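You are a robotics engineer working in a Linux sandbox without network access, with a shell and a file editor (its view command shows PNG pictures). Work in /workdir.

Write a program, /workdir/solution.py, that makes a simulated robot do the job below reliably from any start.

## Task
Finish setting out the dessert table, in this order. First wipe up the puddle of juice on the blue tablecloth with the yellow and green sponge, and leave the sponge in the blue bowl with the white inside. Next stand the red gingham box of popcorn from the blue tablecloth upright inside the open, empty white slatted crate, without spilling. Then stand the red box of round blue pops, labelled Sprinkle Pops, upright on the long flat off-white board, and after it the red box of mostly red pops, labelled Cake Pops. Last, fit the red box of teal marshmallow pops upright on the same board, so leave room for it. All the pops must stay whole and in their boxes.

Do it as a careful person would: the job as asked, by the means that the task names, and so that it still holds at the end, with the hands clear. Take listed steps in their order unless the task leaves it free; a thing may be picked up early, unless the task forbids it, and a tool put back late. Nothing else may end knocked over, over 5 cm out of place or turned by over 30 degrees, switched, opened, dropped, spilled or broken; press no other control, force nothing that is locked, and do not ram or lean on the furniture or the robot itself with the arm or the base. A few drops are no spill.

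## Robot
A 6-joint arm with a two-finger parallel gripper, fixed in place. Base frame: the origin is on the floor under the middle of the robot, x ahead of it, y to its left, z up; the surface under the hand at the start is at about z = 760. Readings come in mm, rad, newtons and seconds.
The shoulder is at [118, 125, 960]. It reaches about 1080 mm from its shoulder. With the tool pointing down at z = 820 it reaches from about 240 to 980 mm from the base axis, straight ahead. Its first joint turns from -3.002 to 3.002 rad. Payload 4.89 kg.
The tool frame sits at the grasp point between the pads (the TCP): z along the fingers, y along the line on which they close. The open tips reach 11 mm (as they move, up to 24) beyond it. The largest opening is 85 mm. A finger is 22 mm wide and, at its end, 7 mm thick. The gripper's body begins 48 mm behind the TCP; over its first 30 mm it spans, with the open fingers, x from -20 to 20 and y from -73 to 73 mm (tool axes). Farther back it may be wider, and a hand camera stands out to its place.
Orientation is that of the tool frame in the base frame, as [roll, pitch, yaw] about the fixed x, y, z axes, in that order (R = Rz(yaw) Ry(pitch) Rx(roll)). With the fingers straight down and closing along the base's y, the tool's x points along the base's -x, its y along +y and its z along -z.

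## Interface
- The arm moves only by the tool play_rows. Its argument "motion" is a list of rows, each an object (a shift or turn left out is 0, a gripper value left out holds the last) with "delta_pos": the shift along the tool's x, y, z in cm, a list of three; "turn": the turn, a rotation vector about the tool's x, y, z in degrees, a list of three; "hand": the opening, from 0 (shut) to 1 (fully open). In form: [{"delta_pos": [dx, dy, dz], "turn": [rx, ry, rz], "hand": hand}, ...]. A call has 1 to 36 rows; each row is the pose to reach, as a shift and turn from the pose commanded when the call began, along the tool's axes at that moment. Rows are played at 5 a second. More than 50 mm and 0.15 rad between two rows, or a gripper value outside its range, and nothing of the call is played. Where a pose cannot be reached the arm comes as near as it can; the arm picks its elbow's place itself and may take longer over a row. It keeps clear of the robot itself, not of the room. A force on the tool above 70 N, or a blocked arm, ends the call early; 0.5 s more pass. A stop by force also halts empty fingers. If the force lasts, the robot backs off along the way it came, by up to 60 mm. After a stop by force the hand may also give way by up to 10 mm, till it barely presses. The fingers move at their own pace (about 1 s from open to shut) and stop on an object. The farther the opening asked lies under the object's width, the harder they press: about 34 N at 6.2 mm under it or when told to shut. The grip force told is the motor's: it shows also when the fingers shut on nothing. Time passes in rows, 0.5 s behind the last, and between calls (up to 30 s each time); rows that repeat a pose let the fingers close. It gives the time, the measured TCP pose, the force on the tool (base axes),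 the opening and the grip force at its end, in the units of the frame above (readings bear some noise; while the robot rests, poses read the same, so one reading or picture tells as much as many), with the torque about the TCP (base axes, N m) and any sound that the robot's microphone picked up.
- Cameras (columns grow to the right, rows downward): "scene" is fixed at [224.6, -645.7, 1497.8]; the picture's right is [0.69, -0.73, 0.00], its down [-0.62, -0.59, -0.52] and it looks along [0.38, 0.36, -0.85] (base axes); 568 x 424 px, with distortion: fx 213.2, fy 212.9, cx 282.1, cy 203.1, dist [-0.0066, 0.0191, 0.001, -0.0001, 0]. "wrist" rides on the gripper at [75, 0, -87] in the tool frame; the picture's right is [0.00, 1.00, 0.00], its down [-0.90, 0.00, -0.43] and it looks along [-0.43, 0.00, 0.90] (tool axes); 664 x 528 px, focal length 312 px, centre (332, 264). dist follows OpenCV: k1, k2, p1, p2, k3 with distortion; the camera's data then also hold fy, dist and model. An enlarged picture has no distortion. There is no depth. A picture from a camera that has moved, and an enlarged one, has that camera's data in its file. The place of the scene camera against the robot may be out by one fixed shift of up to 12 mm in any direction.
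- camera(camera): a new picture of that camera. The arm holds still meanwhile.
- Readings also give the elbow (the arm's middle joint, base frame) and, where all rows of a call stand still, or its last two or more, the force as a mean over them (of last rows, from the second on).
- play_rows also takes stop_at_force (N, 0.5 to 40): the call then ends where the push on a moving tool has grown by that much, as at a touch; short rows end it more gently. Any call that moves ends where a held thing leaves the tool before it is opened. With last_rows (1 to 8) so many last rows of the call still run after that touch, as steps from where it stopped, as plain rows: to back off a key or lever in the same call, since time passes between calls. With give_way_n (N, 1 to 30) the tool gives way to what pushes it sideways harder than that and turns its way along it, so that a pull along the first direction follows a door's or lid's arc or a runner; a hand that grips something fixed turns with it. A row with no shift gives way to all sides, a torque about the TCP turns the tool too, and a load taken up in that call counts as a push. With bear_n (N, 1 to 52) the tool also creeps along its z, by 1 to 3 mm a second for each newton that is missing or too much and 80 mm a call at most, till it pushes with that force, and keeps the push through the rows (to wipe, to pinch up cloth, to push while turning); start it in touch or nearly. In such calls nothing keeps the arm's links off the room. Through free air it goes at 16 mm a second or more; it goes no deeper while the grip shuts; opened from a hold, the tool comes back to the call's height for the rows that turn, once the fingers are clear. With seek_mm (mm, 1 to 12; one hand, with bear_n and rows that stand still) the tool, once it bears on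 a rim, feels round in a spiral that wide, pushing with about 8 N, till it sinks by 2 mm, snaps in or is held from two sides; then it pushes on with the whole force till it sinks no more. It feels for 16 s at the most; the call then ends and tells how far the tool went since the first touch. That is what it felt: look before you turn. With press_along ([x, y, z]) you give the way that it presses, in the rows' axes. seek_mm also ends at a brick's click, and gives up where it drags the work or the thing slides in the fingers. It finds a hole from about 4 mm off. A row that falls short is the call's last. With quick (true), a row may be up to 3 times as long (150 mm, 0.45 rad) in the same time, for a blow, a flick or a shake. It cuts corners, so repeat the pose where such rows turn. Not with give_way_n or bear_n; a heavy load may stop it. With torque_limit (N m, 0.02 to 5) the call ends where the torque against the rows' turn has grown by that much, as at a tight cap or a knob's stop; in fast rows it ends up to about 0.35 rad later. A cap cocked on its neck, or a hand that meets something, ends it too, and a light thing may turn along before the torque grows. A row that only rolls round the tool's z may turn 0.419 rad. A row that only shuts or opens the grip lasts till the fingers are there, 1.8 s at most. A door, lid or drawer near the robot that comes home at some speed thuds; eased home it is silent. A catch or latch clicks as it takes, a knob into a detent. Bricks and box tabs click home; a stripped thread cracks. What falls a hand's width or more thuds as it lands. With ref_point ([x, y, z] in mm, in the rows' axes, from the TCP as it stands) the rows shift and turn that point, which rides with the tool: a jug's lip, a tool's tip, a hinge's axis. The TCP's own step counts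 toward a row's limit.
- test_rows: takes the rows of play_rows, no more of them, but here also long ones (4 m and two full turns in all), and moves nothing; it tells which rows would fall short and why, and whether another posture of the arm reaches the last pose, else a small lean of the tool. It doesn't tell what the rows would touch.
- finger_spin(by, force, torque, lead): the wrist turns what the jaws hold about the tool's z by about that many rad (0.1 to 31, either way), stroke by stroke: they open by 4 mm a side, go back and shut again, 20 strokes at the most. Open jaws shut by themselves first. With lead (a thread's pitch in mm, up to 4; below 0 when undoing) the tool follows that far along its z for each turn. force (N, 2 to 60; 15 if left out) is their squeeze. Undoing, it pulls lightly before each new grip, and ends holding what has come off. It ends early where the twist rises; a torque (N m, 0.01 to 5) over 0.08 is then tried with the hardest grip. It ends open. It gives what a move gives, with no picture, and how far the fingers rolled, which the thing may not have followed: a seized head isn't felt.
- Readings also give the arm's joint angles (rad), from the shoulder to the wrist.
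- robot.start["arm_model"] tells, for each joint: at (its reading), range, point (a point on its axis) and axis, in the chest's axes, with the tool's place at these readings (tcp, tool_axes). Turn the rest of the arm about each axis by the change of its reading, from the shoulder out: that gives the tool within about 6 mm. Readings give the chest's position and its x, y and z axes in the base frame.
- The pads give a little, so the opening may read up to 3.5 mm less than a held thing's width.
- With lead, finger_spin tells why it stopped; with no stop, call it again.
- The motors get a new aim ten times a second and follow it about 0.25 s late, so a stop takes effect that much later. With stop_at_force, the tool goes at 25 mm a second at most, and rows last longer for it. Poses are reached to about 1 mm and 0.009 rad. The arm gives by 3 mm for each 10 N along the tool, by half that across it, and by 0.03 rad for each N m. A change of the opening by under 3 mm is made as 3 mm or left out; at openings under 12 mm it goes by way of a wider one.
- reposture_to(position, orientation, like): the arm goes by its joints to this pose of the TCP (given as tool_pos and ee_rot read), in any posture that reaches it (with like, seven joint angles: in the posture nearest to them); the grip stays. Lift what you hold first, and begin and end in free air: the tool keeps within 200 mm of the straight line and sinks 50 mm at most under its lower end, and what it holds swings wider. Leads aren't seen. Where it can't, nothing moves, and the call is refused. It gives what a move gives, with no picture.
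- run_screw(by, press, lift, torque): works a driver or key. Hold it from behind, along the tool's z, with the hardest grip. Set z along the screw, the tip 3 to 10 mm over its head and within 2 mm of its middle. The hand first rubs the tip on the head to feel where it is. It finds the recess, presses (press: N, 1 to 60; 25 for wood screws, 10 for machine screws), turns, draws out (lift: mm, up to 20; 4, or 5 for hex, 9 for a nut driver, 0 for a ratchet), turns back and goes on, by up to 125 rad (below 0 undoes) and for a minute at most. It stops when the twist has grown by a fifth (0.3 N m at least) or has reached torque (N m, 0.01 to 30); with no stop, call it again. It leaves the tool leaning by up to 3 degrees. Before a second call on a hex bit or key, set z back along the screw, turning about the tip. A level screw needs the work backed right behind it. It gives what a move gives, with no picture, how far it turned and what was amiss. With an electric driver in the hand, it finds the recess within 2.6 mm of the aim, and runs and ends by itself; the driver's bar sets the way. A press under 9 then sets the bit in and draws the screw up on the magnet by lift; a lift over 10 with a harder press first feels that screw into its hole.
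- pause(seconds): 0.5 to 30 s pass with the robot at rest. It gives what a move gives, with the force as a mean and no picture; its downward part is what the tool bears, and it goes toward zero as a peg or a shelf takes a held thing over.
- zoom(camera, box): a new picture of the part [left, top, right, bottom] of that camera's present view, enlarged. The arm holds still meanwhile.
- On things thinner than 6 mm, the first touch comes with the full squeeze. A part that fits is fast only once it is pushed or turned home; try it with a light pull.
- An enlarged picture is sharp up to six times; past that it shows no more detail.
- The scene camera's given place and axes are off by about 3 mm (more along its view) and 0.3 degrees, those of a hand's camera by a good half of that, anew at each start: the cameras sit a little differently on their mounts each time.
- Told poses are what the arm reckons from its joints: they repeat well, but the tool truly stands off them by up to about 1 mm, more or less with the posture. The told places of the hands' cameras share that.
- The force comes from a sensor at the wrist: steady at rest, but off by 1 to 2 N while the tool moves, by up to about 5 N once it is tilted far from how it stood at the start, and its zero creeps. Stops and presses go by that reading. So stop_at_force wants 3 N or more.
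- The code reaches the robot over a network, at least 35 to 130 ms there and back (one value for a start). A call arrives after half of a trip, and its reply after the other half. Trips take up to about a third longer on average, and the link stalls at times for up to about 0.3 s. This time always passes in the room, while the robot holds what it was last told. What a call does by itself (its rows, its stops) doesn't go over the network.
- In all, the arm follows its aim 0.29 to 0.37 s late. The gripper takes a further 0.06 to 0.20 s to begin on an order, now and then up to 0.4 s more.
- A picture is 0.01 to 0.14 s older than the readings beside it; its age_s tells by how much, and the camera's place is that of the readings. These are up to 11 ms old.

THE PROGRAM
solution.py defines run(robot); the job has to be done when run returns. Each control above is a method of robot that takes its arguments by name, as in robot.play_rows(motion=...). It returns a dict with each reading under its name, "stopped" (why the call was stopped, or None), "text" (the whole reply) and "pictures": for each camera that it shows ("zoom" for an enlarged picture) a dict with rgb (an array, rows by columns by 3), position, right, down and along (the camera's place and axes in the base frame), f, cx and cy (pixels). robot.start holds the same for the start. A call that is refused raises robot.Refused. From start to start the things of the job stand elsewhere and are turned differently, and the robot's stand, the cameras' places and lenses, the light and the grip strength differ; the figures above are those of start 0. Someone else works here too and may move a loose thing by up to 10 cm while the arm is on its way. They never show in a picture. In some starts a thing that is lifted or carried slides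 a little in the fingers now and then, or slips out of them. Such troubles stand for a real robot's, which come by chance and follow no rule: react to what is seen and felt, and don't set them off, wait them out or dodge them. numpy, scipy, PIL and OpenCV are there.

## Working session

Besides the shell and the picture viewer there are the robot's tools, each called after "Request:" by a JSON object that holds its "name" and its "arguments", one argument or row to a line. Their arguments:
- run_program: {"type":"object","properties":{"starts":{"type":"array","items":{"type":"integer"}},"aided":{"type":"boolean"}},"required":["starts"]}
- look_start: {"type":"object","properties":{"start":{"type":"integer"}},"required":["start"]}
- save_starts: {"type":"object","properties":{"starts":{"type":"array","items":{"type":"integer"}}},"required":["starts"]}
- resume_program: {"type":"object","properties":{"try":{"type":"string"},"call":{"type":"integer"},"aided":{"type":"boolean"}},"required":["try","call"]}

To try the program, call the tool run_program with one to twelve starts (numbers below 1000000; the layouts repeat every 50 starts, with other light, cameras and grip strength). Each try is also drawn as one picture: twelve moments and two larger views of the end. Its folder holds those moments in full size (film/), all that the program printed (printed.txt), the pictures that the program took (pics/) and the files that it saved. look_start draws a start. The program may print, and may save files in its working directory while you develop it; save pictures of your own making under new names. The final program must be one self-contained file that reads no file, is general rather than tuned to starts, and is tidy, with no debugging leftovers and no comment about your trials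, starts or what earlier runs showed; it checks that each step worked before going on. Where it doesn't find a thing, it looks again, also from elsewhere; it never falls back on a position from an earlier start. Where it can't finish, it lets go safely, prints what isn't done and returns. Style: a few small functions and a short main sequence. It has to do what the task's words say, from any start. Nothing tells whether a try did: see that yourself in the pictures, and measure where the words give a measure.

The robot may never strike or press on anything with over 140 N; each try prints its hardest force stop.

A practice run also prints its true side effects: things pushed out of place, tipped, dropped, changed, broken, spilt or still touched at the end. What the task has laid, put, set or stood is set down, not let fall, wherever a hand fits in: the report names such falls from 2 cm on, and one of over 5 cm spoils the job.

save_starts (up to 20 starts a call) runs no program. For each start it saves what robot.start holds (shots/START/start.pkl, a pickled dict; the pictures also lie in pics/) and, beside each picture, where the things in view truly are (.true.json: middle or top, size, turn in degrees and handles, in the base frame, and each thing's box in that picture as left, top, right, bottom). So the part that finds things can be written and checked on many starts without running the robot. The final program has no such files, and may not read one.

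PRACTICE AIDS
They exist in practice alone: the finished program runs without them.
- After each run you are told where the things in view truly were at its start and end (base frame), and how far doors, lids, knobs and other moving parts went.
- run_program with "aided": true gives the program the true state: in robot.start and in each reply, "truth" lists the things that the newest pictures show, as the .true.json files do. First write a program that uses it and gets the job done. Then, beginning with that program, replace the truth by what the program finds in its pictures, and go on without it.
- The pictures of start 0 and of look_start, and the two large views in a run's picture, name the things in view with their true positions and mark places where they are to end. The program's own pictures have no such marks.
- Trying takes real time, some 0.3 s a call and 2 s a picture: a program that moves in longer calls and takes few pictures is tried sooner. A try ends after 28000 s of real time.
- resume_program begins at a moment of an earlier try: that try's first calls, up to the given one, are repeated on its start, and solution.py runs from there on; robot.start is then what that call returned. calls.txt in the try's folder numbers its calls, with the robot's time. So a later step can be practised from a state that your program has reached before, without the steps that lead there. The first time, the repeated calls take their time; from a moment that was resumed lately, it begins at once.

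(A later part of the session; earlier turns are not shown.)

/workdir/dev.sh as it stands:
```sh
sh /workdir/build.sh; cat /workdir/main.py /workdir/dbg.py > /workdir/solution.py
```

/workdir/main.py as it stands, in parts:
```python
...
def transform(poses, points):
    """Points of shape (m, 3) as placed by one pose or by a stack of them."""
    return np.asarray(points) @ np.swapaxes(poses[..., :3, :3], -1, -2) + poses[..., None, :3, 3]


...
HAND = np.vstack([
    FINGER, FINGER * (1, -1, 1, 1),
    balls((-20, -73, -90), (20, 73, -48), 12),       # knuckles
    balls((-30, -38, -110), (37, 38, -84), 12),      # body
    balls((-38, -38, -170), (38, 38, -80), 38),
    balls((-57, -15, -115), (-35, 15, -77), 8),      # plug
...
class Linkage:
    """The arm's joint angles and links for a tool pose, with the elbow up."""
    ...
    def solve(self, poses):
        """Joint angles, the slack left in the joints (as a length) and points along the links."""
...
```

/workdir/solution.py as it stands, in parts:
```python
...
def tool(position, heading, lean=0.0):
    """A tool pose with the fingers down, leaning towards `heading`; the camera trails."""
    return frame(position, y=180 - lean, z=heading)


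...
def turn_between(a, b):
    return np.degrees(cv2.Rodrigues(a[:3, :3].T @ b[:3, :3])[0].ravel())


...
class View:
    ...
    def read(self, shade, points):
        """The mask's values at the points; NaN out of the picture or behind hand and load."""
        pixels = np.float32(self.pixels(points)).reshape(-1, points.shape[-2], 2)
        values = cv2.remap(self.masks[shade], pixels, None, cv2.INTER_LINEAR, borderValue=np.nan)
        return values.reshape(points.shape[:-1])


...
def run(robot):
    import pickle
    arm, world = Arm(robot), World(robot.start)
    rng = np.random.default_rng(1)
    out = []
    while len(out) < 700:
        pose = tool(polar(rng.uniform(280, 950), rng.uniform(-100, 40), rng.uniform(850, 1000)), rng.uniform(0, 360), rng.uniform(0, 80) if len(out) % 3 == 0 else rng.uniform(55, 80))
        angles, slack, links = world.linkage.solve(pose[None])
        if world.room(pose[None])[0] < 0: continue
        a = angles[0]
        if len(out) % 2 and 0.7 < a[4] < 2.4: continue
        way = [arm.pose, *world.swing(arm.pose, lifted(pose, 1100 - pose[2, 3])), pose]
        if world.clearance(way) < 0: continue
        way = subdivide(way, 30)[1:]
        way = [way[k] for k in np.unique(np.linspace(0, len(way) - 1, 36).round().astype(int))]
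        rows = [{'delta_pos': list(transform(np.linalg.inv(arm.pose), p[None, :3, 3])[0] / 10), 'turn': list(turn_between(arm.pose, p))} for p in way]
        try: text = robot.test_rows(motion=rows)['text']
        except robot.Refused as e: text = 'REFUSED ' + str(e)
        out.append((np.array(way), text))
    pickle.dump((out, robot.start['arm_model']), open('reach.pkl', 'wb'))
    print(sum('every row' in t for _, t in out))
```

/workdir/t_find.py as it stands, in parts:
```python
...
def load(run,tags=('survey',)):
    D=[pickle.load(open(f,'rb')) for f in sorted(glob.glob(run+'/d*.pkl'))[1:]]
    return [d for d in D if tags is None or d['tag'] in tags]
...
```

```bash
cd /workdir && cat > t_self2.py <<'EOF'
import pickle, re, collections, numpy as np
from main import *
np.set_printoptions(precision=2,suppress=True,linewidth=200)
out,model=pickle.load(open('runs/025_start520/reach.pkl','rb'))
L=Linkage({'arm_model':model})
c=collections.Counter()
good=[];bad=[]
for way,t in out:
    if 'every row' in t: good+=list(way); continue
    m=re.search(r'\(row (\d+): ([^;]*)',t)
    if not m: c[t[:80]]+=1; continue
    k=int(m.group(1))-1; c[m.group(2)[:40]]+=1
    good+=list(way[:k]); bad.append((way[k],m.group(2),t,k,len(way)))
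print(c)
if __name__=='__main__':
  for p,why,t,k,n in sorted(bad,key=lambda b:L.solve(b[0][None])[0][0,4])[::4]:
    a,s,links=L.solve(p[None]); pts=transform(p,HAND[:,:3])
    d=np.linalg.norm(links[0][:11,None]-pts[None],axis=-1)-HAND[:,3]
    i,j=np.unravel_index(d.argmin(),d.shape)
    print(a[0],round(s[0]),k,n,why[:25],round(d.min()),i,HAND[j],p[:3,3].round())
EOF
python t_self2.py
```

```text
Counter({"the arm would meet the robot's body": 159, 'joint 6 at its end (1 is at the shoulder': 35, 'joint 3 at its end (1 is at the shoulder': 6, "the arm can't take that pose from this p": 1, 'joint 4 at its end (1 is at the shoulder': 1})
[-1.49  0.08  2.78  3.34  0.45 -1.05] -6 22 23 the arm would meet the ro 168 10 [   0.    0. -132.   38.] [ 434. -250.  960.]
[-1.95 -0.52  2.82  2.18  0.62 -1.72] -15 22 23 the arm would meet the ro 164 10 [   0.    0. -132.   38.] [ 307. -273.  915.]
[-0.87  0.11  2.8   3.84  0.78 -0.49] -11 17 18 the arm would meet the ro 160 10 [   0.    0. -132.   38.] [508. -57. 978.]
[ 0.13  0.27  1.44  0.71  1.47 -3.07] -4 30 36 joint 6 at its end (1 is  133 10 [   0.    0. -132.   38.] [ 388.  205. 1100.]
[-0.04  0.31  1.45  0.61  1.64  3.11] -12 31 36 joint 6 at its end (1 is  125 10 [   0.    0. -132.   38.] [ 400.  104. 1100.]
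[-1.44  0.29  1.34  1.59  1.71  1.84] 148 22 36 joint 6 at its end (1 is  121 10 [   0.    0. -132.   38.] [ 240. -587. 1099.]
[-0.48  0.26  1.39  0.93  1.83  2.85] 41 29 36 joint 6 at its end (1 is  115 10 [   0.    0. -132.   38.] [ 468. -130. 1100.]
[-1.26  0.02  1.66  1.5   1.95  2.05] 136 24 36 joint 6 at its end (1 is  109 10 [   0.    0. -132.   38.] [ 240. -420. 1100.]
[-0.73  0.55  1.04  0.73  2.06  2.76] 59 26 36 joint 6 at its end (1 is  103 10 [   0.    0. -132.   38.] [ 457. -333. 1100.]
[-0.84  0.51  1.16  0.69  2.22  2.76] 59 26 36 joint 6 at its end (1 is  95 10 [   0.    0. -132.   38.] [ 380. -376. 1100.]
[-0.98  0.2   1.55  1.01  2.26  2.54] 103 23 36 joint 6 at its end (1 is  93 10 [   0.    0. -132.   38.] [ 276. -359. 1100.]
[-0.19  1.17  0.    0.87  2.41  1.96] -10 29 36 joint 3 at its end (1 is  86 10 [   0.    0. -132.   38.] [ 846. -198. 1100.]
[-1.17 -0.09  1.91  1.18  2.44  2.35] 79 29 36 joint 6 at its end (1 is  81 8 [ -49.   -7. -107.    8.] [ 140. -323. 1100.]
[-1.38  0.81  0.71  1.07  2.49  2.11] 51 30 36 joint 3 at its end (1 is  78 8 [ -49.   -7. -107.    8.] [ 143. -723. 1100.]
[-1.    0.21  1.83  2.36  2.55  1.2 ] 61 22 36 the arm would meet the ro 69 9 [ -8. -61. -78.  12.] [ 313. -522. 1100.]
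[-0.26  0.47  1.48  2.3   2.56  1.17] 60 24 36 the arm would meet the ro 68 9 [ -8. -61. -78.  12.] [ 714. -245. 1100.]
[-1.39  0.73  1.22  2.69  2.56  0.75] 59 27 36 the arm would meet the ro 66 9 [  8. -61. -78.  12.] [ 141. -810. 1100.]
[-1.3   0.46  1.47  2.19  2.57  1.27] 59 32 36 the arm would meet the ro 69 9 [ -8. -61. -78.  12.] [ 176. -679. 1100.]
[0.02 0.77 1.01 2.18 2.57 1.1 ] 58 26 36 the arm would meet the ro 66 9 [ -8. -61. -78.  12.] [ 884.  -51. 1100.]
[-1.23  0.4   1.4   1.03  2.57  2.43] 58 29 36 the arm would meet the ro 69 8 [ -49.   -7. -107.    8.] [ 171. -522. 1100.]
[-1.3   0.07  1.83  1.41  2.58  2.13] 57 30 36 the arm would meet the ro 71 8 [ -49.   -7. -107.    8.] [ 106. -431. 1100.]
[-0.24  0.6   1.25  2.04  2.58  1.34] 56 25 34 the arm would meet the ro 69 9 [ -8. -61. -78.  12.] [ 761. -245. 1100.]
[0.47 0.41 1.52 2.1  2.58 1.38] 56 23 35 the arm would meet the ro 70 9 [ -8. -61. -78.  12.] [ 677.  236. 1100.]
[-1.42  0.54  1.48  2.6   2.59  0.92] 56 29 36 the arm would meet the ro 64 9 [  0. -61. -78.  12.] [  97. -728. 1100.]
[-1.22  0.56  1.32  2.07  2.59  1.34] 55 30 36 the arm would meet the ro 68 9 [ -8. -61. -78.  12.] [ 237. -703. 1100.]
[-1.04  0.16  1.97  2.55  2.59  1.08] 54 26 36 the arm would meet the ro 63 9 [ -8. -61. -78.  12.] [ 274. -504. 1100.]
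[0.07 0.53 1.35 2.01 2.6  1.41] 54 25 36 the arm would meet the ro 69 9 [ -8. -61. -78.  12.] [ 767.  -26. 1100.]
[-0.17  0.23  1.95  2.77  2.6   0.91] 54 22 36 the arm would meet the ro 63 9 [  0. -61. -78.  12.] [ 610. -171. 1100.]
[0.65 0.27 1.89 2.72 2.6  0.94] 53 27 33 the arm would meet the ro 62 9 [  0. -61. -78.  12.] [ 572.  301. 1100.]
[ 0.21 -0.42  2.46  2.48  2.6   1.08] 53 24 36 the arm would meet the ro 62 9 [ -8. -61. -78.  12.] [ 388.   -5. 1100.]
[-1.21  0.43  1.56  2.31  2.61  1.21] 52 25 36 the arm would meet the ro 63 9 [ -8. -61. -78.  12.] [ 227. -651. 1100.]
[-1.   -0.16  2.44  3.02  2.61  0.76] 52 26 36 the arm would meet the ro 61 9 [  8. -61. -78.  12.] [ 204. -365. 1100.]
[-0.88  0.19  1.84  2.22  2.61  1.36] 51 24 36 the arm would meet the ro 65 9 [ -8. -61. -78.  12.] [ 356. -472. 1100.]
[-0.48 -0.19  2.41  2.86  2.61  0.86] 51 27 35 the arm would meet the ro 61 9 [  8. -61. -78.  12.] [ 366. -244. 1100.]
[-0.56  0.6   1.44  2.7   2.62  0.84] 50 28 34 the arm would meet the ro 60 9 [  8. -61. -78.  12.] [ 650. -457. 1100.]
[-0.78  0.72  1.16  2.39  2.62  1.  ] 50 26 36 the arm would meet the ro 60 9 [ -8. -61. -78.  12.] [ 575. -617. 1100.]
[-1.29  0.54  1.21  1.08  2.62  2.31] 49 30 36 the arm would meet the ro 65 8 [ -49.   -7. -107.    8.] [ 153. -606. 1100.]
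[-0.61 -0.27  2.36  2.45  2.63  1.16] 49 27 36 the arm would meet the ro 60 9 [ -8. -61. -78.  12.] [ 314. -270. 1100.]
[-1.04 -0.02  2.09  2.24  2.63  1.37] 48 24 36 the arm would meet the ro 64 9 [ -8. -61. -78.  12.] [ 224. -431. 1100.]
[ 0.11 -0.11  2.36  2.89  2.63  0.87] 48 24 36 the arm would meet the ro 59 9 [  8. -61. -78.  12.] [ 473.  -33. 1100.]
[0.35 0.38 1.55 1.89 2.64 1.61] 46 20 34 the arm would meet the ro 72 9 [ -8. -61. -78.  12.] [ 669.  141. 1100.]
[0.15 0.78 1.06 2.3  2.64 1.06] 46 27 36 the arm would meet the ro 58 9 [ -8. -61. -78.  12.] [ 880.   46. 1100.]
[-1.19  0.01  2.34  3.14  2.65  0.72] 45 27 36 the arm would meet the ro 58 9 [  8. -61. -78.  12.] [ 150. -434. 1100.]
[-1.36  0.19  1.71  1.23  2.65  2.3 ] 45 27 36 the arm would meet the ro 64 8 [ -49.   -7. -107.    8.] [  80. -464. 1100.]
[-1.21  0.48  1.65  2.8   2.66  0.84] 43 27 36 the arm would meet the ro 56 9 [  8. -61. -78.  12.] [ 227. -661. 1100.]
[-0.58  0.05  2.16  2.71  2.67  1.02] 41 29 36 the arm would meet the ro 56 9 [ -8. -61. -78.  12.] [ 415. -328. 1100.]
[0.57 0.25 2.11 3.23 2.69 0.65] 37 24 33 the arm would meet the ro 56 9 [  8. -61. -78.  12.] [ 549.  214. 1100.]
[-0.18  0.96  0.93  2.85  2.71  0.57] 35 27 36 the arm would meet the ro 57 9 [  8. -61. -78.  12.] [ 893. -235. 1100.]
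[-0.39  0.32  2.    3.13  2.72  0.72] 32 25 35 the arm would meet the ro 52 9 [  8. -61. -78.  12.] [ 544. -295. 1100.]
[-1.26  0.14  2.53  3.76  2.73  0.45] 29 32 36 the arm would meet the ro 60 9 [  8. -61. -78.  12.] [  89. -379. 1076.]
[ 0.22 -0.26  2.67  3.25  2.8   0.7 ] 17 25 30 the arm would meet the ro 48 9 [  8. -61. -78.  12.] [ 355.  -30. 1100.]
```

```bash
cd /workdir && python - <<'EOF'
from t_self2 import *
st=tool((495,-53,1166),0)
n=0
for way,t in out:
    if 'every row' in t: continue
    m=re.search(r'\(row (\d+): ([^;]*)',t); k=int(m.group(1))-1
    a=np.linalg.norm(turn_between(way[0],way[k]))
    if a<165: print(round(a),k,L.solve(way[k][None])[0][0],t[:150])
    else: n+=1
print(n)
EOF
python - <<'EOF'
s=open('/workdir/solution.py').read()
s=s.replace("        try: text = robot.test_rows","""        last = np.zeros(3)
        for row in rows:
            v = np.array(row['turn']); w = v - 360 * v / max(np.linalg.norm(v), 1e-9)
            last = min((v, w), key=lambda u: np.linalg.norm(u - last)); row['turn'] = list(last)
        try: text = robot.test_rows""")
s=s.replace("< 700","< 1000")
open('/workdir/solution.py','w').write(s)
EOF
```

```text
Counter({"the arm would meet the robot's body": 159, 'joint 6 at its end (1 is at the shoulder': 35, 'joint 3 at its end (1 is at the shoulder': 6, "the arm can't take that pose from this p": 1, 'joint 4 at its end (1 is at the shoulder': 1})
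86 29 [0.28 0.65 1.28 2.02 2.61 1.47] would fall short: row 30, 31, 32, 33, 34, 35, 36 (row 30: the arm would meet the robot's body; short by 17.0 mm and 0.0 rad; no clear posture reaches 
93 25 [ 0.22 -0.26  2.67  3.25  2.8   0.7 ] would fall short: row 26, 27, 28, 29, 30 (row 26: the arm would meet the robot's body; short by 9.0 mm and 0.07 rad; no clear posture reaches the last
121 27 [-0.61 -0.27  2.36  2.45  2.63  1.16] would fall short: row 28, 29, 30, 31, 32, 33, 34, 35, 36 (row 28: the arm would meet the robot's body; short by 4.0 mm and 0.087 rad; no clear posture
103 31 [-0.15  0.19  2.21  3.24  2.74  0.69] would fall short: row 32, 33, 34, 35, 36 (row 32: the arm would meet the robot's body; short by 6.0 mm and 0.07 rad; no clear posture reaches the last
105 25 [-0.24  0.6   1.25  2.04  2.58  1.34] would fall short: row 26, 27, 28, 29, 30, 31, 32, 33, 34 (row 26: the arm would meet the robot's body; short by 5.0 mm and 0.035 rad; another posture 
122 25 [-0.65  0.32  1.75  2.42  2.63  1.17] would fall short: row 26, 27, 28, 29, 30, 31, 32, 33, 34, 35, 36 (row 26: the arm would meet the robot's body; short by 8.0 mm and 0.105 rad; another 
88 27 [0.15 0.78 1.06 2.3  2.64 1.06] would fall short: row 28, 29, 30, 31, 32, 33, 34, 35, 36 (row 28: the arm would meet the robot's body; short by 34.0 mm and 0.087 rad; no clear postur
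114 28 [-0.57  0.55  1.44  2.53  2.58  0.96] would fall short: row 29, 30, 31, 32, 33, 34, 35, 36 (row 29: the arm would meet the robot's body; short by 5.0 mm and 0.035 rad; no clear posture rea
132 26 [-1.   -0.16  2.44  3.02  2.61  0.76] would fall short: row 27, 28, 29, 30, 31, 32, 33, 34, 35, 36 (row 27: the arm would meet the robot's body; short by 3.0 mm and 0.035 rad; no clear pos
73 23 [ 0.57 -0.25  2.27  2.25  2.6   1.31] would fall short: row 24, 25, 26, 27, 28, 29, 30, 31, 32, 33, 34, 35 (row 24: the arm would meet the robot's body; short by 15.0 mm and 0.052 rad; ano
71 27 [0.73 0.1  2.23 3.12 2.63 0.71] would fall short: row 28, 29, 30, 31, 32, 33, 34, 35, 36 (row 28: the arm would meet the robot's body; short by 8.0 mm and 0.017 rad; no clear posture
137 31 [-1.04 -0.05  2.25  2.72  2.62  0.98] would fall short: row 32, 33, 34, 35, 36 (row 32: the arm would meet the robot's body; short by 8.0 mm and 0.087 rad; no clear posture reaches the las
75 22 [0.5  0.37 1.83 2.9  2.62 0.8 ] would fall short: row 23, 24, 25, 26, 27, 28, 29, 30, 31, 32, 33, 34, 35, 36 (row 23: the arm would meet the robot's body; short by 18.0 mm and 0.035 
54 22 [-1.95 -0.52  2.82  2.18  0.62 -1.72] would fall short: row 23 (row 23: the arm would meet the robot's body; short by 26.0 mm and 0.0 rad; no clear posture reaches the last pose from here;
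143 29 [-1.23  0.49  1.57  2.67  2.57  0.88] would fall short: row 30, 31, 32, 33, 34, 35, 36 (row 30: the arm would meet the robot's body; short by 7.0 mm and 0.035 rad; no clear posture reaches
147 32 [-1.26  0.14  2.53  3.76  2.73  0.45] would fall short: row 33, 34, 35, 36 (row 33: the arm would meet the robot's body; short by 14.0 mm and 0.0 rad; no clear posture reaches the last pos
111 24 [-0.42 -0.06  2.3   2.79  2.66  0.96] would fall short: row 25, 26, 27, 28, 29, 30, 31, 32, 33, 34, 35, 36 (row 25: the arm would meet the robot's body; short by 1.0 mm and 0.105 rad; no c
90 28 [-1.5  -0.27  2.39  0.82  0.94 -2.98] would fall short: row 29, 30, 31, 32, 33, 34 (row 29: the arm would meet the robot's body; short by 9.0 mm and 0.0 rad; another posture of the arm rea
132 25 [-0.91 -0.47  2.5   2.5   2.61  1.04] would fall short: row 26, 27, 28, 29, 30, 31, 32, 33, 34, 35, 36 (row 26: the arm would meet the robot's body; short by 5.0 mm and 0.07 rad; another p
82 18 [0.27 0.38 1.74 2.61 2.65 1.02] would fall short: row 19, 20, 21, 22, 23, 24, 25, 26, 27, 28 (row 19: the arm would meet the robot's body; short by 27.0 mm and 0.07 rad; no clear pos
57 18 [-1.86 -0.24  2.14  1.65  0.54 -1.86] would fall short: row 19, 20, 21, 22, 23, 24, 25, 26, 27, 28 (row 19: the arm would meet the robot's body; short by 5.0 mm and 0.035 rad; no clear pos
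77 23 [0.47 0.41 1.52 2.1  2.58 1.38] would fall short: row 24, 25, 26, 27, 28, 29, 30, 31, 32, 33, 34, 35 (row 24: the arm would meet the robot's body; short by 9.0 mm and 0.017 rad; anot
75 27 [-1.91 -1.09  2.57  0.29  0.64 -2.83] would fall short: row 28, 29, 30, 31 (row 28: the arm would meet the robot's body; short by 21.0 mm and 0.0 rad; no clear posture reaches the last pos
118 29 [-0.58  0.05  2.16  2.71  2.67  1.02] would fall short: row 30, 31, 32, 33, 34, 35, 36 (row 30: the arm would meet the robot's body; short by 3.0 mm and 0.122 rad; no clear posture reaches
69 29 [0.61 0.73 1.08 2.2  2.56 1.11] would fall short: row 30, 31, 32, 33, 34, 35, 36 (row 30: the arm would meet the robot's body; short by 9.0 mm and 0.017 rad; no clear posture reaches
106 29 [-0.35  0.94  0.73  2.1   2.59  1.07] would fall short: row 30, 31, 32, 33, 34, 35, 36 (row 30: the arm would meet the robot's body; short by 11.0 mm and 0.052 rad; no clear posture reache
73 30 [0.51 0.84 0.85 1.97 2.58 1.24] would fall short: row 31, 32, 33, 34, 35, 36 (row 31: the arm would meet the robot's body; short by 20.0 mm and 0.035 rad; no clear posture reaches th
58 22 [-2.4  -0.86  2.79  1.41  0.69 -2.21] would fall short: row 23 (row 23: the arm would meet the robot's body; short by 10.0 mm and 0.0 rad; no clear posture reaches the last pose from here;
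156 31 [-1.42 -0.24  2.34  2.56  2.57  1.05] would fall short: row 32, 33, 34, 35, 36 (row 32: the arm would meet the robot's body; short by 5.0 mm and 0.035 rad; another posture of the arm reach
99 22 [-0.13 -0.04  2.24  2.67  2.66  1.05] would fall short: row 23, 24, 25, 26, 27, 28, 29, 30, 31, 32, 33, 34 (row 23: the arm would meet the robot's body; short by 8.0 mm and 0.105 rad; no c
95 22 [-0.21  0.47  1.62  2.76  2.57  0.82] would fall short: row 23, 24, 25, 26, 27, 28, 29, 30 (row 23: the arm would meet the robot's body; short by 4.0 mm and 0.017 rad; no clear posture rea
120 24 [-0.62 -0.2   2.47  2.92  2.69  0.87] would fall short: row 25, 26, 27, 28, 29, 30, 31, 32, 33, 34, 35, 36 (row 25: the arm would meet the robot's body; short by 5.0 mm and 0.105 rad; no c
111 24 [-0.52 -0.53  2.57  2.62  2.59  0.91] would fall short: row 25, 26, 27, 28, 29, 30, 31, 32, 33, 34, 35, 36 (row 25: the arm would meet the robot's body; short by 3.0 mm and 0.035 rad; no c
94 21 [-0.1  -0.46  2.55  2.66  2.61  0.92] would fall short: row 22, 23, 24, 25, 26, 27, 28, 29, 30, 31, 32 (row 22: the arm would meet the robot's body; short by 5.0 mm and 0.052 rad; no clear
161 27 [-1.41 -0.3   2.34  2.35  2.61  1.23] would fall short: row 28, 29, 30, 31, 32, 33, 34, 35, 36 (row 28: the arm would meet the robot's body; short by 14.0 mm and 0.122 rad; no clear postur
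124 22 [-0.68  0.4   1.56  2.22  2.56  1.26] would fall short: row 23, 24, 25, 26, 27, 28, 29, 30, 31, 32, 33, 34, 35, 36 (row 23: the arm would meet the robot's body; short by 3.0 mm and 0.035 r
87 20 [0.35 0.38 1.55 1.89 2.64 1.61] would fall short: row 21, 22, 23, 24, 25, 26, 27, 28, 29, 30, 31, 32, 33, 34 (row 21: the arm would meet the robot's body; short by 29.0 mm and 0.087 
70 26 [0.61 0.49 1.59 2.72 2.59 0.86] would fall short: row 27, 28, 29, 30, 31, 32, 33, 34, 35, 36 (row 27: the arm would meet the robot's body; short by 17.0 mm and 0.017 rad; no clear po
84 33 [0.26 0.65 2.5  4.05 2.62 0.62] would fall short: row 34, 35, 36 (row 34: the arm would meet the robot's body; short by 3.0 mm and 0.0 rad; no clear posture reaches the last pose fro
112 26 [-0.45  0.39  1.66  2.47  2.62  1.1 ] would fall short: row 27, 28, 29, 30, 31, 32, 33, 34, 35, 36 (row 27: the arm would meet the robot's body; short by 8.0 mm and 0.07 rad; no clear post
138 26 [-1.04  0.16  1.97  2.55  2.59  1.08] would fall short: row 27, 28, 29, 30, 31, 32, 33, 34, 35, 36 (row 27: the arm would meet the robot's body; short by 7.0 mm and 0.07 rad; no clear post
164 30 [-1.62  1.1   0.44  2.05  2.57  0.99] would fall short: row 31, 32, 33, 34, 35, 36 (row 31: the arm would meet the robot's body; short by 10.0 mm and 0.035 rad; no clear posture reaches th
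137 24 [-0.88  0.19  1.84  2.22  2.61  1.36] would fall short: row 25, 26, 27, 28, 29, 30, 31, 32, 33, 34, 35, 36 (row 25: the arm would meet the robot's body; short by 11.0 mm and 0.122 rad; ano
148 30 [-1.27  0.89  0.91  2.43  2.65  0.89] would fall short: row 31, 32, 33, 34, 35, 36 (row 31: the arm would meet the robot's body; short by 38.0 mm and 0.157 rad; no clear posture reaches th
114 27 [-0.49 -0.56  2.53  2.39  2.62  1.09] would fall short: row 28, 29, 30, 31, 32, 33, 34, 35, 36 (row 28: the arm would meet the robot's body; short by 5.0 mm and 0.07 rad; no clear posture 
100 23 [-0.13  0.2   1.84  2.27  2.59  1.3 ] would fall short: row 24, 25, 26, 27, 28, 29, 30, 31, 32, 33, 34, 35, 36 (row 24: the arm would meet the robot's body; short by 9.0 mm and 0.07 rad; a
110 25 [-0.51  0.42  1.73  2.85  2.61  0.81] would fall short: row 26, 27, 28, 29, 30, 31, 32, 33, 34, 35, 36 (row 26: the arm would meet the robot's body; short by 6.0 mm and 0.052 rad; no clear
84 24 [ 0.21 -0.42  2.46  2.48  2.6   1.08] would fall short: row 25, 26, 27, 28, 29, 30, 31, 32, 33, 34, 35, 36 (row 25: the arm would meet the robot's body; short by 7.0 mm and 0.052 rad; anot
138 22 [-1.    0.21  1.83  2.36  2.55  1.2 ] would fall short: row 23, 24, 25, 26, 27, 28, 29, 30, 31, 32, 33, 34, 35, 36 (row 23: the arm would meet the robot's body; short by 3.0 mm and 0.035 r
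84 21 [0.41 0.51 1.75 3.13 2.75 0.66] would fall short: row 22, 23, 24, 25, 26, 27 (row 22: the arm would meet the robot's body; short by 27.0 mm and 0.07 rad; no clear posture reaches the
76 22 [0.43 0.42 1.63 2.49 2.61 1.07] would fall short: row 23, 24, 25, 26, 27, 28, 29, 30, 31, 32, 33 (row 23: the arm would meet the robot's body; short by 24.0 mm and 0.052 rad; no clea
73 24 [0.55 0.22 1.83 2.33 2.6  1.25] would fall short: row 25, 26, 27, 28, 29, 30, 31, 32 (row 25: the arm would meet the robot's body; short by 22.0 mm and 0.052 rad; no clear posture re
156 30 [-1.52  0.26  1.94  2.88  2.56  0.8 ] would fall short: row 31, 32 (row 31: the arm would meet the robot's body; short by 3.0 mm and 0.017 rad; another posture of the arm reaches the last 
78 24 [0.57 0.25 2.11 3.23 2.69 0.65] would fall short: row 25, 26, 27, 28, 29, 30, 31, 32, 33 (row 25: the arm would meet the robot's body; short by 9.0 mm and 0.017 rad; no clear posture
155 32 [-1.3   0.46  1.47  2.19  2.57  1.27] would fall short: row 33, 34, 35, 36 (row 33: the arm would meet the robot's body; short by 8.0 mm and 0.035 rad; another posture of the arm reaches t
74 25 [0.45 0.46 1.54 2.38 2.58 1.12] would fall short: row 26, 27, 28, 29, 30, 31, 32, 33, 34, 35, 36 (row 26: the arm would meet the robot's body; short by 15.0 mm and 0.035 rad; no clea
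163 32 [-0.21  0.91  0.48  0.24  1.5  -3.11] would fall short: row 33, 34, 35, 36 (row 33: joint 6 at its end (1 is at the shoulder); short by 8.0 mm and 0.087 rad; another posture of the arm rea
104 23 [-0.25  0.26  2.04  3.    2.72  0.82] would fall short: row 24, 25, 26, 27, 28 (row 24: the arm would meet the robot's body; short by 10.0 mm and 0.105 rad; another posture of the arm reac
153 30 [-1.22  0.56  1.32  2.07  2.59  1.34] would fall short: row 31, 32, 33, 34, 35, 36 (row 31: the arm would meet the robot's body; short by 14.0 mm and 0.07 rad; no clear posture reaches the
63 27 [-0.77 -0.3   2.82  2.55  0.69 -1.54] would fall short: row 28 (row 28: the arm would meet the robot's body; short by 28.0 mm and 0.0 rad; no clear posture reaches the last pose from here;
91 24 [0.05 0.25 1.82 2.41 2.59 1.17] would fall short: row 25, 26, 27, 28, 29, 30, 31, 32, 33, 34, 35, 36 (row 25: the arm would meet the robot's body; short by 12.0 mm and 0.052 rad; ano
90 26 [-3.01 -1.35  2.41  0.31  0.45 -2.36] would fall short: row 27, 28, 29, 30, 31, 32, 33 (row 27: the arm can't take that pose from this posture; short by 5.0 mm and 0.035 rad; no clear post
88 24 [ 0.02 -0.02  2.26  2.9   2.58  0.83] would fall short: row 25, 26, 27, 28, 29, 30, 31, 32, 33, 34, 35 (row 25: the arm would meet the robot's body; short by 4.0 mm and 0.017 rad; no clear
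70 27 [0.65 0.27 1.89 2.72 2.6  0.94] would fall short: row 28, 29, 30, 31, 32, 33 (row 28: the arm would meet the robot's body; short by 18.0 mm and 0.035 rad; no clear posture reaches th
127 27 [-0.84 -0.01  2.35  3.08  2.67  0.77] would fall short: row 28, 29, 30, 31, 32, 33, 34, 35, 36 (row 28: the arm would meet the robot's body; short by 5.0 mm and 0.07 rad; no clear posture 
115 27 [-0.47  0.66  1.5   3.09  2.75  0.6 ] would fall short: row 28, 29, 30, 31, 32, 33 (row 28: the arm would meet the robot's body; short by 8.0 mm and 0.052 rad; no clear posture reaches the
103 24 [-0.17 -0.29  2.3   2.2   2.6   1.35] would fall short: row 25, 26, 27, 28, 29, 30, 31, 32, 33, 34, 35, 36 (row 25: the arm would meet the robot's body; short by 5.0 mm and 0.07 rad; anoth
111 28 [-0.37 -0.25  2.33  2.38  2.65  1.23] would fall short: row 29, 30, 31, 32, 33, 34 (row 29: the arm would meet the robot's body; short by 4.0 mm and 0.105 rad; no clear posture reaches the
141 29 [-1.14 -0.49  2.6   2.76  2.63  0.85] would fall short: row 30, 31, 32, 33, 34, 35, 36 (row 30: the arm would meet the robot's body; short by 8.0 mm and 0.087 rad; no clear posture reaches
116 29 [-0.56  0.29  1.9   2.77  2.65  0.93] would fall short: row 30, 31, 32, 33, 34, 35, 36 (row 30: the arm would meet the robot's body; short by 7.0 mm and 0.105 rad; no clear posture reaches
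149 25 [-1.27  0.09  2.08  2.64  2.6   1.03] would fall short: row 26, 27, 28, 29, 30, 31, 32, 33, 34, 35, 36 (row 26: the arm would meet the robot's body; short by 11.0 mm and 0.07 rad; another 
119 29 [-0.19  1.17  0.    0.87  2.41  1.96] would fall short: row 30 (row 30: joint 3 at its end (1 is at the shoulder); short by 5.0 mm and 0.017 rad; another posture of the arm reaches the las
130 24 [-0.64  0.35  1.61  2.01  2.64  1.51] would fall short: row 25, 26, 27, 28, 29, 30, 31, 32, 33, 34, 35, 36 (row 25: the arm would meet the robot's body; short by 13.0 mm and 0.157 rad; ano
154 29 [-1.42  0.54  1.48  2.6   2.59  0.92] would fall short: row 30, 31, 32, 33, 34, 35, 36 (row 30: the arm would meet the robot's body; short by 14.0 mm and 0.052 rad; no clear posture reache
72 26 [0.64 0.46 1.46 2.1  2.6  1.37] would fall short: row 27, 28, 29, 30, 31, 32, 33, 34, 35, 36 (row 27: the arm would meet the robot's body; short by 32.0 mm and 0.052 rad; no clear po
72 21 [ 0.47 -0.24  2.32  2.49  2.56  1.09] would fall short: row 22, 23, 24, 25, 26, 27, 28, 29, 30, 31, 32, 33, 34, 35 (row 22: the arm would meet the robot's body; short by 4.0 mm and 0.017 r
95 21 [-0.04  0.1   2.01  2.42  2.62  1.21] would fall short: row 22, 23, 24, 25, 26, 27, 28, 29, 30, 31, 32, 33, 34 (row 22: the arm would meet the robot's body; short by 11.0 mm and 0.07 rad; 
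< truncated lines 79-80 >
... 0.105 rad; another
102 24 [-0.26  0.47  1.48  2.3   2.56  1.17] would fall short: row 25, 26, 27, 28, 29, 30, 31, 32, 33, 34, 35, 36 (row 25: the arm would meet the robot's body; short by 4.0 mm and 0.017 rad; no c
100 23 [-0.2   0.34  1.75  2.53  2.61  1.06] would fall short: row 24, 25, 26, 27, 28, 29, 30, 31, 32, 33, 34 (row 24: the arm would meet the robot's body; short by 10.0 mm and 0.07 rad; another 
78 24 [-1.97 -0.52  2.52  0.68  0.82 -2.96] would fall short: row 25, 26, 27, 28 (row 25: the arm would meet the robot's body; short by 26.0 mm and 0.0 rad; no clear posture reaches the last pos
156 28 [-1.43  0.31  1.95  2.95  2.68  0.82] would fall short: row 29, 30, 31, 32, 33, 34, 35, 36 (row 29: the arm would meet the robot's body; short by 26.0 mm and 0.157 rad; no clear posture re
122 23 [-0.74 -0.3   2.43  2.67  2.59  0.96] would fall short: row 24, 25, 26, 27, 28, 29, 30, 31, 32, 33, 34, 35, 36 (row 24: the arm would meet the robot's body; short by 3.0 mm and 0.052 rad; 
70 23 [0.55 0.54 1.39 2.31 2.55 1.12] would fall short: row 24, 25, 26, 27, 28, 29, 30, 31, 32, 33, 34, 35, 36 (row 24: the arm would meet the robot's body; short by 7.0 mm and 0.017 rad; 
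148 27 [-1.39  0.73  1.22  2.69  2.56  0.75] would fall short: row 28, 29, 30, 31, 32, 33, 34, 35, 36 (row 28: the arm would meet the robot's body; short by 5.0 mm and 0.017 rad; no clear posture
69 27 [0.67 0.23 1.82 2.34 2.58 1.23] would fall short: row 28, 29, 30, 31, 32, 33, 34 (row 28: the arm would meet the robot's body; short by 19.0 mm and 0.035 rad; no clear posture reache
78 25 [0.27 0.74 1.21 2.7  2.57 0.73] would fall short: row 26, 27, 28, 29, 30, 31, 32, 33, 34, 35, 36 (row 26: the arm would meet the robot's body; short by 6.0 mm and 0.017 rad; no clear
133 28 [-1.01  0.04  2.22  2.92  2.61  0.84] would fall short: row 29, 30, 31, 32, 33, 34, 35, 36 (row 29: the arm would meet the robot's body; short by 6.0 mm and 0.07 rad; no clear posture reac
103 24 [-0.19  0.12  2.    2.41  2.64  1.23] would fall short: row 25, 26, 27, 28, 29, 30, 31, 32, 33, 34, 35 (row 25: the arm would meet the robot's body; short by 10.0 mm and 0.105 rad; no clea
121 34 [-0.75  0.66  2.27  4.08  2.64  0.37] would fall short: row 35, 36 (row 35: the arm would meet the robot's body; short by 17.0 mm and 0.0 rad; no clear posture reaches the last pose from h
108 24 [-0.38  0.11  2.05  2.62  2.62  1.05] would fall short: row 25, 26, 27, 28, 29, 30, 31, 32, 33, 34, 35, 36 (row 25: the arm would meet the robot's body; short by 4.0 mm and 0.07 rad; anoth
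76 21 [ 0.56 -0.15  2.16  2.1   2.61  1.46] would fall short: row 22, 23, 24, 25, 26, 27, 28, 29, 30, 31, 32, 33, 34, 35, 36 (row 22: the arm would meet the robot's body; short by 13.0 mm and 0.
127 28 [-0.73 -0.32  2.38  2.42  2.63  1.17] would fall short: row 29, 30, 31, 32, 33, 34, 35, 36 (row 29: the arm would meet the robot's body; short by 6.0 mm and 0.105 rad; another posture of t
131 35 [-1.    0.7   2.4   4.05  2.63  0.56] would fall short: row 36 (row 36: the arm would meet the robot's body; short by 7.0 mm and 0.0 rad; no clear posture reaches the last pose from here; 
91 23 [ 0.07 -0.34  2.37  2.33  2.61  1.22] would fall short: row 24, 25, 26, 27, 28, 29, 30, 31, 32 (row 24: the arm would meet the robot's body; short by 8.0 mm and 0.07 rad; another posture o
109 25 [-1.44  1.16  0.07 -0.07  1.47 -3.11] would fall short: row 26, 27, 28, 29, 30, 31, 32, 33, 34 (row 26: joint 6 at its end (1 is at the shoulder); short by 7.0 mm and 0.07 rad; no clear po
126 26 [-0.78  0.72  1.16  2.39  2.62  1.  ] would fall short: row 27, 28, 29, 30, 31, 32, 33, 34, 35, 36 (row 27: the arm would meet the robot's body; short by 15.0 mm and 0.087 rad; no clear po
88 26 [0.12 0.38 1.65 2.4  2.6  1.15] would fall short: row 27, 28, 29, 30, 31, 32, 33, 34, 35, 36 (row 27: the arm would meet the robot's body; short by 14.0 mm and 0.052 rad; no clear po
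110 27 [-0.38  0.79  0.94  1.99  2.59  1.26] would fall short: row 28, 29, 30, 31, 32, 33, 34, 35, 36 (row 28: the arm would meet the robot's body; short by 11.0 mm and 0.052 rad; no clear postur
94 29 [0.28 0.4  2.01 3.35 2.83 0.6 ] would fall short: row 30, 31, 32, 33, 34, 35, 36 (row 30: the arm would meet the robot's body; short by 14.0 mm and 0.052 rad; no clear posture reache
110 27 [-0.48 -0.19  2.41  2.86  2.61  0.86] would fall short: row 28, 29, 30, 31, 32, 33, 34, 35 (row 28: the arm would meet the robot's body; short by 1.0 mm and 0.052 rad; another posture of t
99 22 [-0.14  0.04  2.03  2.34  2.59  1.26] would fall short: row 23, 24, 25, 26, 27, 28, 29, 30, 31, 32, 33, 34, 35, 36 (row 23: the arm would meet the robot's body; short by 6.0 mm and 0.052 r
109 25 [-0.41  0.48  1.54  2.47  2.6   1.05] would fall short: row 26, 27, 28, 29, 30, 31, 32, 33, 34, 35, 36 (row 26: the arm would meet the robot's body; short by 8.0 mm and 0.052 rad; no clear
116 27 [-0.56 -0.09  2.45  3.14  2.69  0.74] would fall short: row 28, 29, 30, 31, 32, 33, 34 (row 28: the arm would meet the robot's body; short by 2.0 mm and 0.07 rad; no clear posture reaches 
147 31 [-0.93  1.25  0.    1.16  2.65  1.67] would fall short: row 32 (row 32: joint 3 at its end (1 is at the shoulder); short by 5.0 mm and 0.017 rad; another posture of the arm reaches the las
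135 28 [-1.01  0.97  0.72  2.23  2.6   0.96] would fall short: row 29, 30, 31, 32, 33, 34, 35, 36 (row 29: the arm would meet the robot's body; short by 15.0 mm and 0.07 rad; no clear posture rea
88 24 [ 0.11 -0.11  2.36  2.89  2.63  0.87] would fall short: row 25, 26, 27, 28, 29, 30, 31, 32, 33, 34, 35, 36 (row 25: the arm would meet the robot's body; short by 8.0 mm and 0.052 rad; no c
107 25 [-0.38  0.01  2.25  2.88  2.65  0.89] would fall short: row 26, 27, 28, 29, 30, 31, 32, 33, 34, 35, 36 (row 26: the arm would meet the robot's body; short by 2.0 mm and 0.087 rad; no clear
153 29 [-1.25 -0.23  2.35  2.46  2.67  1.19] would fall short: row 30, 31, 32, 33, 34, 35, 36 (row 30: the arm would meet the robot's body; short by 18.0 mm and 0.192 rad; no clear posture reache
79 21 [ 0.47 -0.07  2.37  2.94  2.69  0.87] would fall short: row 22, 23, 24, 25, 26, 27, 28, 29, 30 (row 22: the arm would meet the robot's body; short by 20.0 mm and 0.07 rad; no clear posture
146 24 [-1.04 -0.02  2.09  2.24  2.63  1.37] would fall short: row 25, 26, 27, 28, 29, 30, 31, 32, 33, 34, 35, 36 (row 25: the arm would meet the robot's body; short by 14.0 mm and 0.157 rad; ano
138 28 [-1.1   0.61  1.48  2.84  2.64  0.75] would fall short: row 29, 30, 31, 32, 33, 34, 35, 36 (row 29: the arm would meet the robot's body; short by 17.0 mm and 0.087 rad; no clear posture re
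73 22 [0.47 0.38 1.74 2.69 2.59 0.92] would fall short: row 23, 24, 25, 26, 27, 28, 29, 30, 31, 32, 33, 34, 35, 36 (row 23: the arm would meet the robot's body; short by 14.0 mm and 0.035 
77 29 [0.35 0.8  0.92 2.04 2.56 1.2 ] would fall short: row 30, 31, 32, 33, 34, 35, 36 (row 30: the arm would meet the robot's body; short by 9.0 mm and 0.017 rad; no clear posture reaches
110 25 [-0.39  0.32  2.    3.13  2.72  0.72] would fall short: row 26, 27, 28, 29, 30, 31, 32, 33, 34, 35 (row 26: the arm would meet the robot's body; short by 6.0 mm and 0.087 rad; no clear pos
90 27 [-1.12  0.82  2.61  4.8   1.45 -0.02] would fall short: row 28 (row 28: joint 4 at its end (1 is at the shoulder); short by 8.0 mm and 0.0 rad; no clear posture reaches the last pose from 
113 24 [-0.46 -0.32  2.44  2.57  2.64  1.07] would fall short: row 25, 26, 27, 28, 29, 30, 31, 32, 33, 34, 35, 36 (row 25: the arm would meet the robot's body; short by 4.0 mm and 0.087 rad; no c
102 24 [-0.21 -0.03  2.11  2.36  2.58  1.24] would fall short: row 25, 26, 27, 28, 29, 30, 31, 32, 33, 34, 35, 36 (row 25: the arm would meet the robot's body; short by 4.0 mm and 0.052 rad; anot
145 25 [-1.23 -0.11  2.3   2.72  2.6   0.96] would fall short: row 26, 27, 28, 29, 30, 31, 32, 33, 34, 35, 36 (row 26: the arm would meet the robot's body; short by 7.0 mm and 0.07 rad; another p
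133 25 [-0.84  0.07  1.97  2.28  2.57  1.3 ] would fall short: row 26, 27, 28, 29, 30, 31, 32, 33, 34, 35, 36 (row 26: the arm would meet the robot's body; short by 3.0 mm and 0.052 rad; another 
90 22 [ 0.03 -0.14  2.29  2.6   2.6   1.05] would fall short: row 23, 24, 25, 26, 27, 28, 29, 30, 31, 32, 33, 34, 35, 36 (row 23: the arm would meet the robot's body; short by 6.0 mm and 0.052 r
118 27 [-0.47  0.28  1.87  2.49  2.73  1.19] would fall short: row 28, 29, 30, 31, 32, 33, 34, 35, 36 (row 28: the arm would meet the robot's body; short by 12.0 mm and 0.209 rad; no clear postur
127 27 [-0.76  0.19  1.87  2.39  2.57  1.18] would fall short: row 28, 29, 30, 31, 32, 33, 34, 35, 36 (row 28: the arm would meet the robot's body; short by 3.0 mm and 0.052 rad; no clear posture
147 30 [-1.2   0.24  1.82  2.43  2.57  1.14] would fall short: row 31, 32, 33, 34, 35, 36 (row 31: the arm would meet the robot's body; short by 7.0 mm and 0.035 rad; no clear posture reaches the
131 30 [-0.94 -0.12  2.36  2.87  2.62  0.87] would fall short: row 31, 32, 33, 34, 35, 36 (row 31: the arm would meet the robot's body; short by 6.0 mm and 0.07 rad; no clear posture reaches the 
145 27 [-1.21  0.48  1.65  2.8   2.66  0.84] would fall short: row 28, 29, 30, 31, 32, 33, 34, 35, 36 (row 28: the arm would meet the robot's body; short by 23.0 mm and 0.122 rad; no clear postur
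107 22 [-0.27  0.11  2.03  2.5   2.67  1.18] would fall short: row 23, 24, 25, 26, 27, 28, 29, 30, 31, 32, 33, 34, 35, 36 (row 23: the arm would meet the robot's body; short by 8.0 mm and 0.122 r
96 22 [-0.17  0.23  1.95  2.77  2.6   0.91] would fall short: row 23, 24, 25, 26, 27, 28, 29, 30, 31, 32, 33, 34, 35, 36 (row 23: the arm would meet the robot's body; short by 6.0 mm and 0.052 r
87 23 [0.15 0.29 1.72 2.29 2.56 1.24] would fall short: row 24, 25, 26, 27, 28, 29, 30, 31, 32, 33, 34, 35, 36 (row 24: the arm would meet the robot's body; short by 5.0 mm and 0.017 rad; 
64 22 [-1.49  0.08  2.78  3.34  0.45 -1.05] would fall short: row 23 (row 23: the arm would meet the robot's body; short by 7.0 mm and 0.0 rad; no clear posture reaches the last pose from here; 
125 24 [-0.64  0.17  1.89  2.28  2.63  1.32] would fall short: row 25, 26, 27, 28, 29, 30, 31, 32, 33, 34, 35, 36 (row 25: the arm would meet the robot's body; short by 7.0 mm and 0.122 rad; anot
132 30 [-0.92  0.52  1.71  3.1   2.71  0.65] would fall short: row 31, 32, 33, 34, 35, 36 (row 31: the arm would meet the robot's body; short by 11.0 mm and 0.087 rad; no clear posture reaches th
100 28 [-0.19  0.91  0.78  2.1   2.6   1.11] would fall short: row 29, 30, 31, 32, 33, 34, 35, 36 (row 29: the arm would meet the robot's body; short by 18.0 mm and 0.07 rad; no clear posture rea
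94 25 [0.07 0.53 1.35 2.01 2.6  1.41] would fall short: row 26, 27, 28, 29, 30, 31, 32, 33, 34, 35, 36 (row 26: the arm would meet the robot's body; short by 10.0 mm and 0.035 rad; another
134 24 [-0.94 -0.09  2.26  2.63  2.62  1.05] would fall short: row 25, 26, 27, 28, 29, 30, 31, 32, 33, 34, 35, 36 (row 25: the arm would meet the robot's body; short by 7.0 mm and 0.087 rad; anot
90 25 [0.02 0.74 1.28 2.87 2.61 0.64] would fall short: row 26, 27, 28, 29, 30, 31, 32, 33, 34, 35, 36 (row 26: the arm would meet the robot's body; short by 5.0 mm and 0.017 rad; no clear
92 23 [-0.04  0.3   1.75  2.43  2.55  1.12] would fall short: row 24, 25, 26, 27, 28, 29, 30, 31, 32, 33 (row 24: the arm would meet the robot's body; short by 4.0 mm and 0.017 rad; another post
118 28 [-0.67  0.8   1.18  2.84  2.64  0.65] would fall short: row 29, 30, 31, 32, 33, 34, 35, 36 (row 29: the arm would meet the robot's body; short by 8.0 mm and 0.052 rad; no clear posture rea
99 21 [-0.11  0.67  1.46  3.02  2.73  0.64] would fall short: row 22, 23, 24, 25, 26, 27 (row 22: the arm would meet the robot's body; short by 16.0 mm and 0.07 rad; no clear posture reaches the
142 27 [-1.19  0.01  2.34  3.14  2.65  0.72] would fall short: row 28, 29, 30, 31, 32, 33, 34, 35, 36 (row 28: the arm would meet the robot's body; short by 6.0 mm and 0.052 rad; no clear posture
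132 28 [-0.86 -0.27  2.5   2.82  2.72  0.95] would fall short: row 29, 30, 31, 32, 33, 34, 35, 36 (row 29: the arm would meet the robot's body; short by 12.0 mm and 0.157 rad; no clear posture re
160 27 [-1.42 -0.22  2.34  2.5   2.65  1.15] would fall short: row 28, 29, 30, 31, 32, 33, 34, 35, 36 (row 28: the arm would meet the robot's body; short by 19.0 mm and 0.157 rad; no clear postur
136 27 [-1.   -0.14  2.34  2.74  2.62  0.96] would fall short: row 28, 29, 30, 31, 32, 33, 34, 35, 36 (row 28: the arm would meet the robot's body; short by 8.0 mm and 0.087 rad; no clear posture
91 25 [0.06 0.2  1.94 2.57 2.63 1.09] would fall short: row 26, 27, 28, 29, 30, 31, 32, 33, 34, 35, 36 (row 26: the arm would meet the robot's body; short by 14.0 mm and 0.07 rad; another 
80 20 [0.35 0.28 1.72 2.23 2.58 1.3 ] would fall short: row 21, 22, 23, 24, 25, 26, 27, 28, 29, 30, 31 (row 21: the arm would meet the robot's body; short by 14.0 mm and 0.035 rad; another
157 27 [-1.27  0.24  1.75  2.15  2.59  1.39] would fall short: row 28, 29, 30, 31, 32, 33, 34, 35, 36 (row 28: the arm would meet the robot's body; short by 9.0 mm and 0.07 rad; another posture o
90 26 [0.02 0.77 1.01 2.18 2.57 1.1 ] would fall short: row 27, 28, 29, 30, 31, 32, 33, 34, 35, 36 (row 27: the arm would meet the robot's body; short by 9.0 mm and 0.017 rad; no clear pos
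83 31 [-0.27  0.49  2.8   4.45  0.62 -0.35] would fall short: row 32, 33, 34 (row 32: the arm would meet the robot's body; short by 31.0 mm and 0.0 rad; no clear posture reaches the last pose fr
143 30 [-1.14  0.18  1.94  2.58  2.58  1.05] would fall short: row 31, 32, 33, 34, 35, 36 (row 31: the arm would meet the robot's body; short by 7.0 mm and 0.052 rad; another posture of the arm r
113 28 [-0.56  0.6   1.44  2.7   2.62  0.84] would fall short: row 29, 30, 31, 32, 33, 34 (row 29: the arm would meet the robot's body; short by 10.0 mm and 0.07 rad; no clear posture reaches the
147 27 [-1.2   0.39  1.63  2.4   2.58  1.13] would fall short: row 28, 29, 30, 31, 32, 33, 34, 35, 36 (row 28: the arm would meet the robot's body; short by 11.0 mm and 0.07 rad; another posture 
60 17 [-0.87  0.11  2.8   3.84  0.78 -0.49] would fall short: row 18 (row 18: the arm would meet the robot's body; short by 26.0 mm and 0.0 rad; no clear posture reaches the last pose from here;
102 27 [-0.18  0.96  0.93  2.85  2.71  0.57] would fall short: row 28, 29, 30, 31, 32, 33, 34, 35, 36 (row 28: the arm would meet the robot's body; short by 12.0 mm and 0.035 rad; no clear postur
110 27 [-0.34 -0.32  2.33  2.23  2.61  1.31] would fall short: row 28, 29, 30, 31, 32, 33, 34 (row 28: the arm would meet the robot's body; short by 4.0 mm and 0.087 rad; no clear posture reaches
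47
```

Request:
{"name": "run_program", "arguments": {
  "starts": [520]
}}

```text
start 520: the program ran to its end; ended at 90 s after 1000 calls; force stops 0; side effects: sponge was laid on the spill, not wiped over it; picture: runs/026_start520/film.png
truly, at the start (base frame, mm): sponge middle [283.0, -353.0, 776.0]; spare bowl top [651.0, 28.0, 768.0], turned -135.0 degrees; gingham popcorn box middle [94.0, -465.0, 842.0], turned -138.0 degrees; sprinkle pop box middle [580.0, -438.0, 816.0], turned -135.0 degrees; long white board middle [803.0, -553.0, 764.0], turned -135.0 degrees; cake pop box middle [672.0, -276.0, 816.0], turned -135.0 degrees; marshmallow pop box middle [368.0, -438.0, 816.0], turned -135.0 degrees; marshmallow pop middle [389.0, -397.0, 859.0], turned -136.0 degrees; marshmallow pop middle [372.0, -414.0, 864.0], turned -135.0 degrees; marshmallow pop middle [401.0, -427.0, 862.0], turned -134.0 degrees; marshmallow pop middle [356.0, -430.0, 865.0], turned -135.0 degrees; marshmallow pop middle [385.0, -444.0, 866.0], turned -135.0 degrees; marshmallow pop middle [369.0, -460.0, 868.0], turned -135.0 degrees; marshmallow pop middle [341.0, -446.0, 859.0], turned -134.0 degrees; marshmallow pop middle [353.0, -475.0, 865.0], turned -136.0 degrees; blue sprinkle cake pop middle [550.0, -448.0, 864.0], turned -134.0 degrees
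truly, at the end (base frame, mm): sponge middle [283.0, -353.0, 776.0]; spare bowl top [651.0, 28.0, 768.0], turned -135.0 degrees; gingham popcorn box middle [94.0, -465.0, 842.0], turned -138.0 degrees; sprinkle pop box middle [580.0, -438.0, 816.0], turned -135.0 degrees; long white board middle [803.0, -553.0, 764.0], turned -135.0 degrees; cake pop box middle [672.0, -276.0, 816.0], turned -135.0 degrees; marshmallow pop box middle [368.0, -438.0, 816.0], turned -135.0 degrees; marshmallow pop middle [389.0, -397.0, 859.0], turned -136.0 degrees; marshmallow pop middle [372.0, -414.0, 864.0], turned -135.0 degrees; marshmallow pop middle [401.0, -427.0, 862.0], turned -134.0 degrees; marshmallow pop middle [356.0, -430.0, 865.0], turned -135.0 degrees; marshmallow pop middle [385.0, -444.0, 866.0], turned -135.0 degrees; marshmallow pop middle [369.0, -460.0, 868.0], turned -135.0 degrees; marshmallow pop middle [341.0, -446.0, 859.0], turned -134.0 degrees; marshmallow pop middle [353.0, -475.0, 865.0], turned -136.0 degrees; blue sprinkle cake pop middle [550.0, -448.0, 864.0], turned -134.0 degrees
774
```

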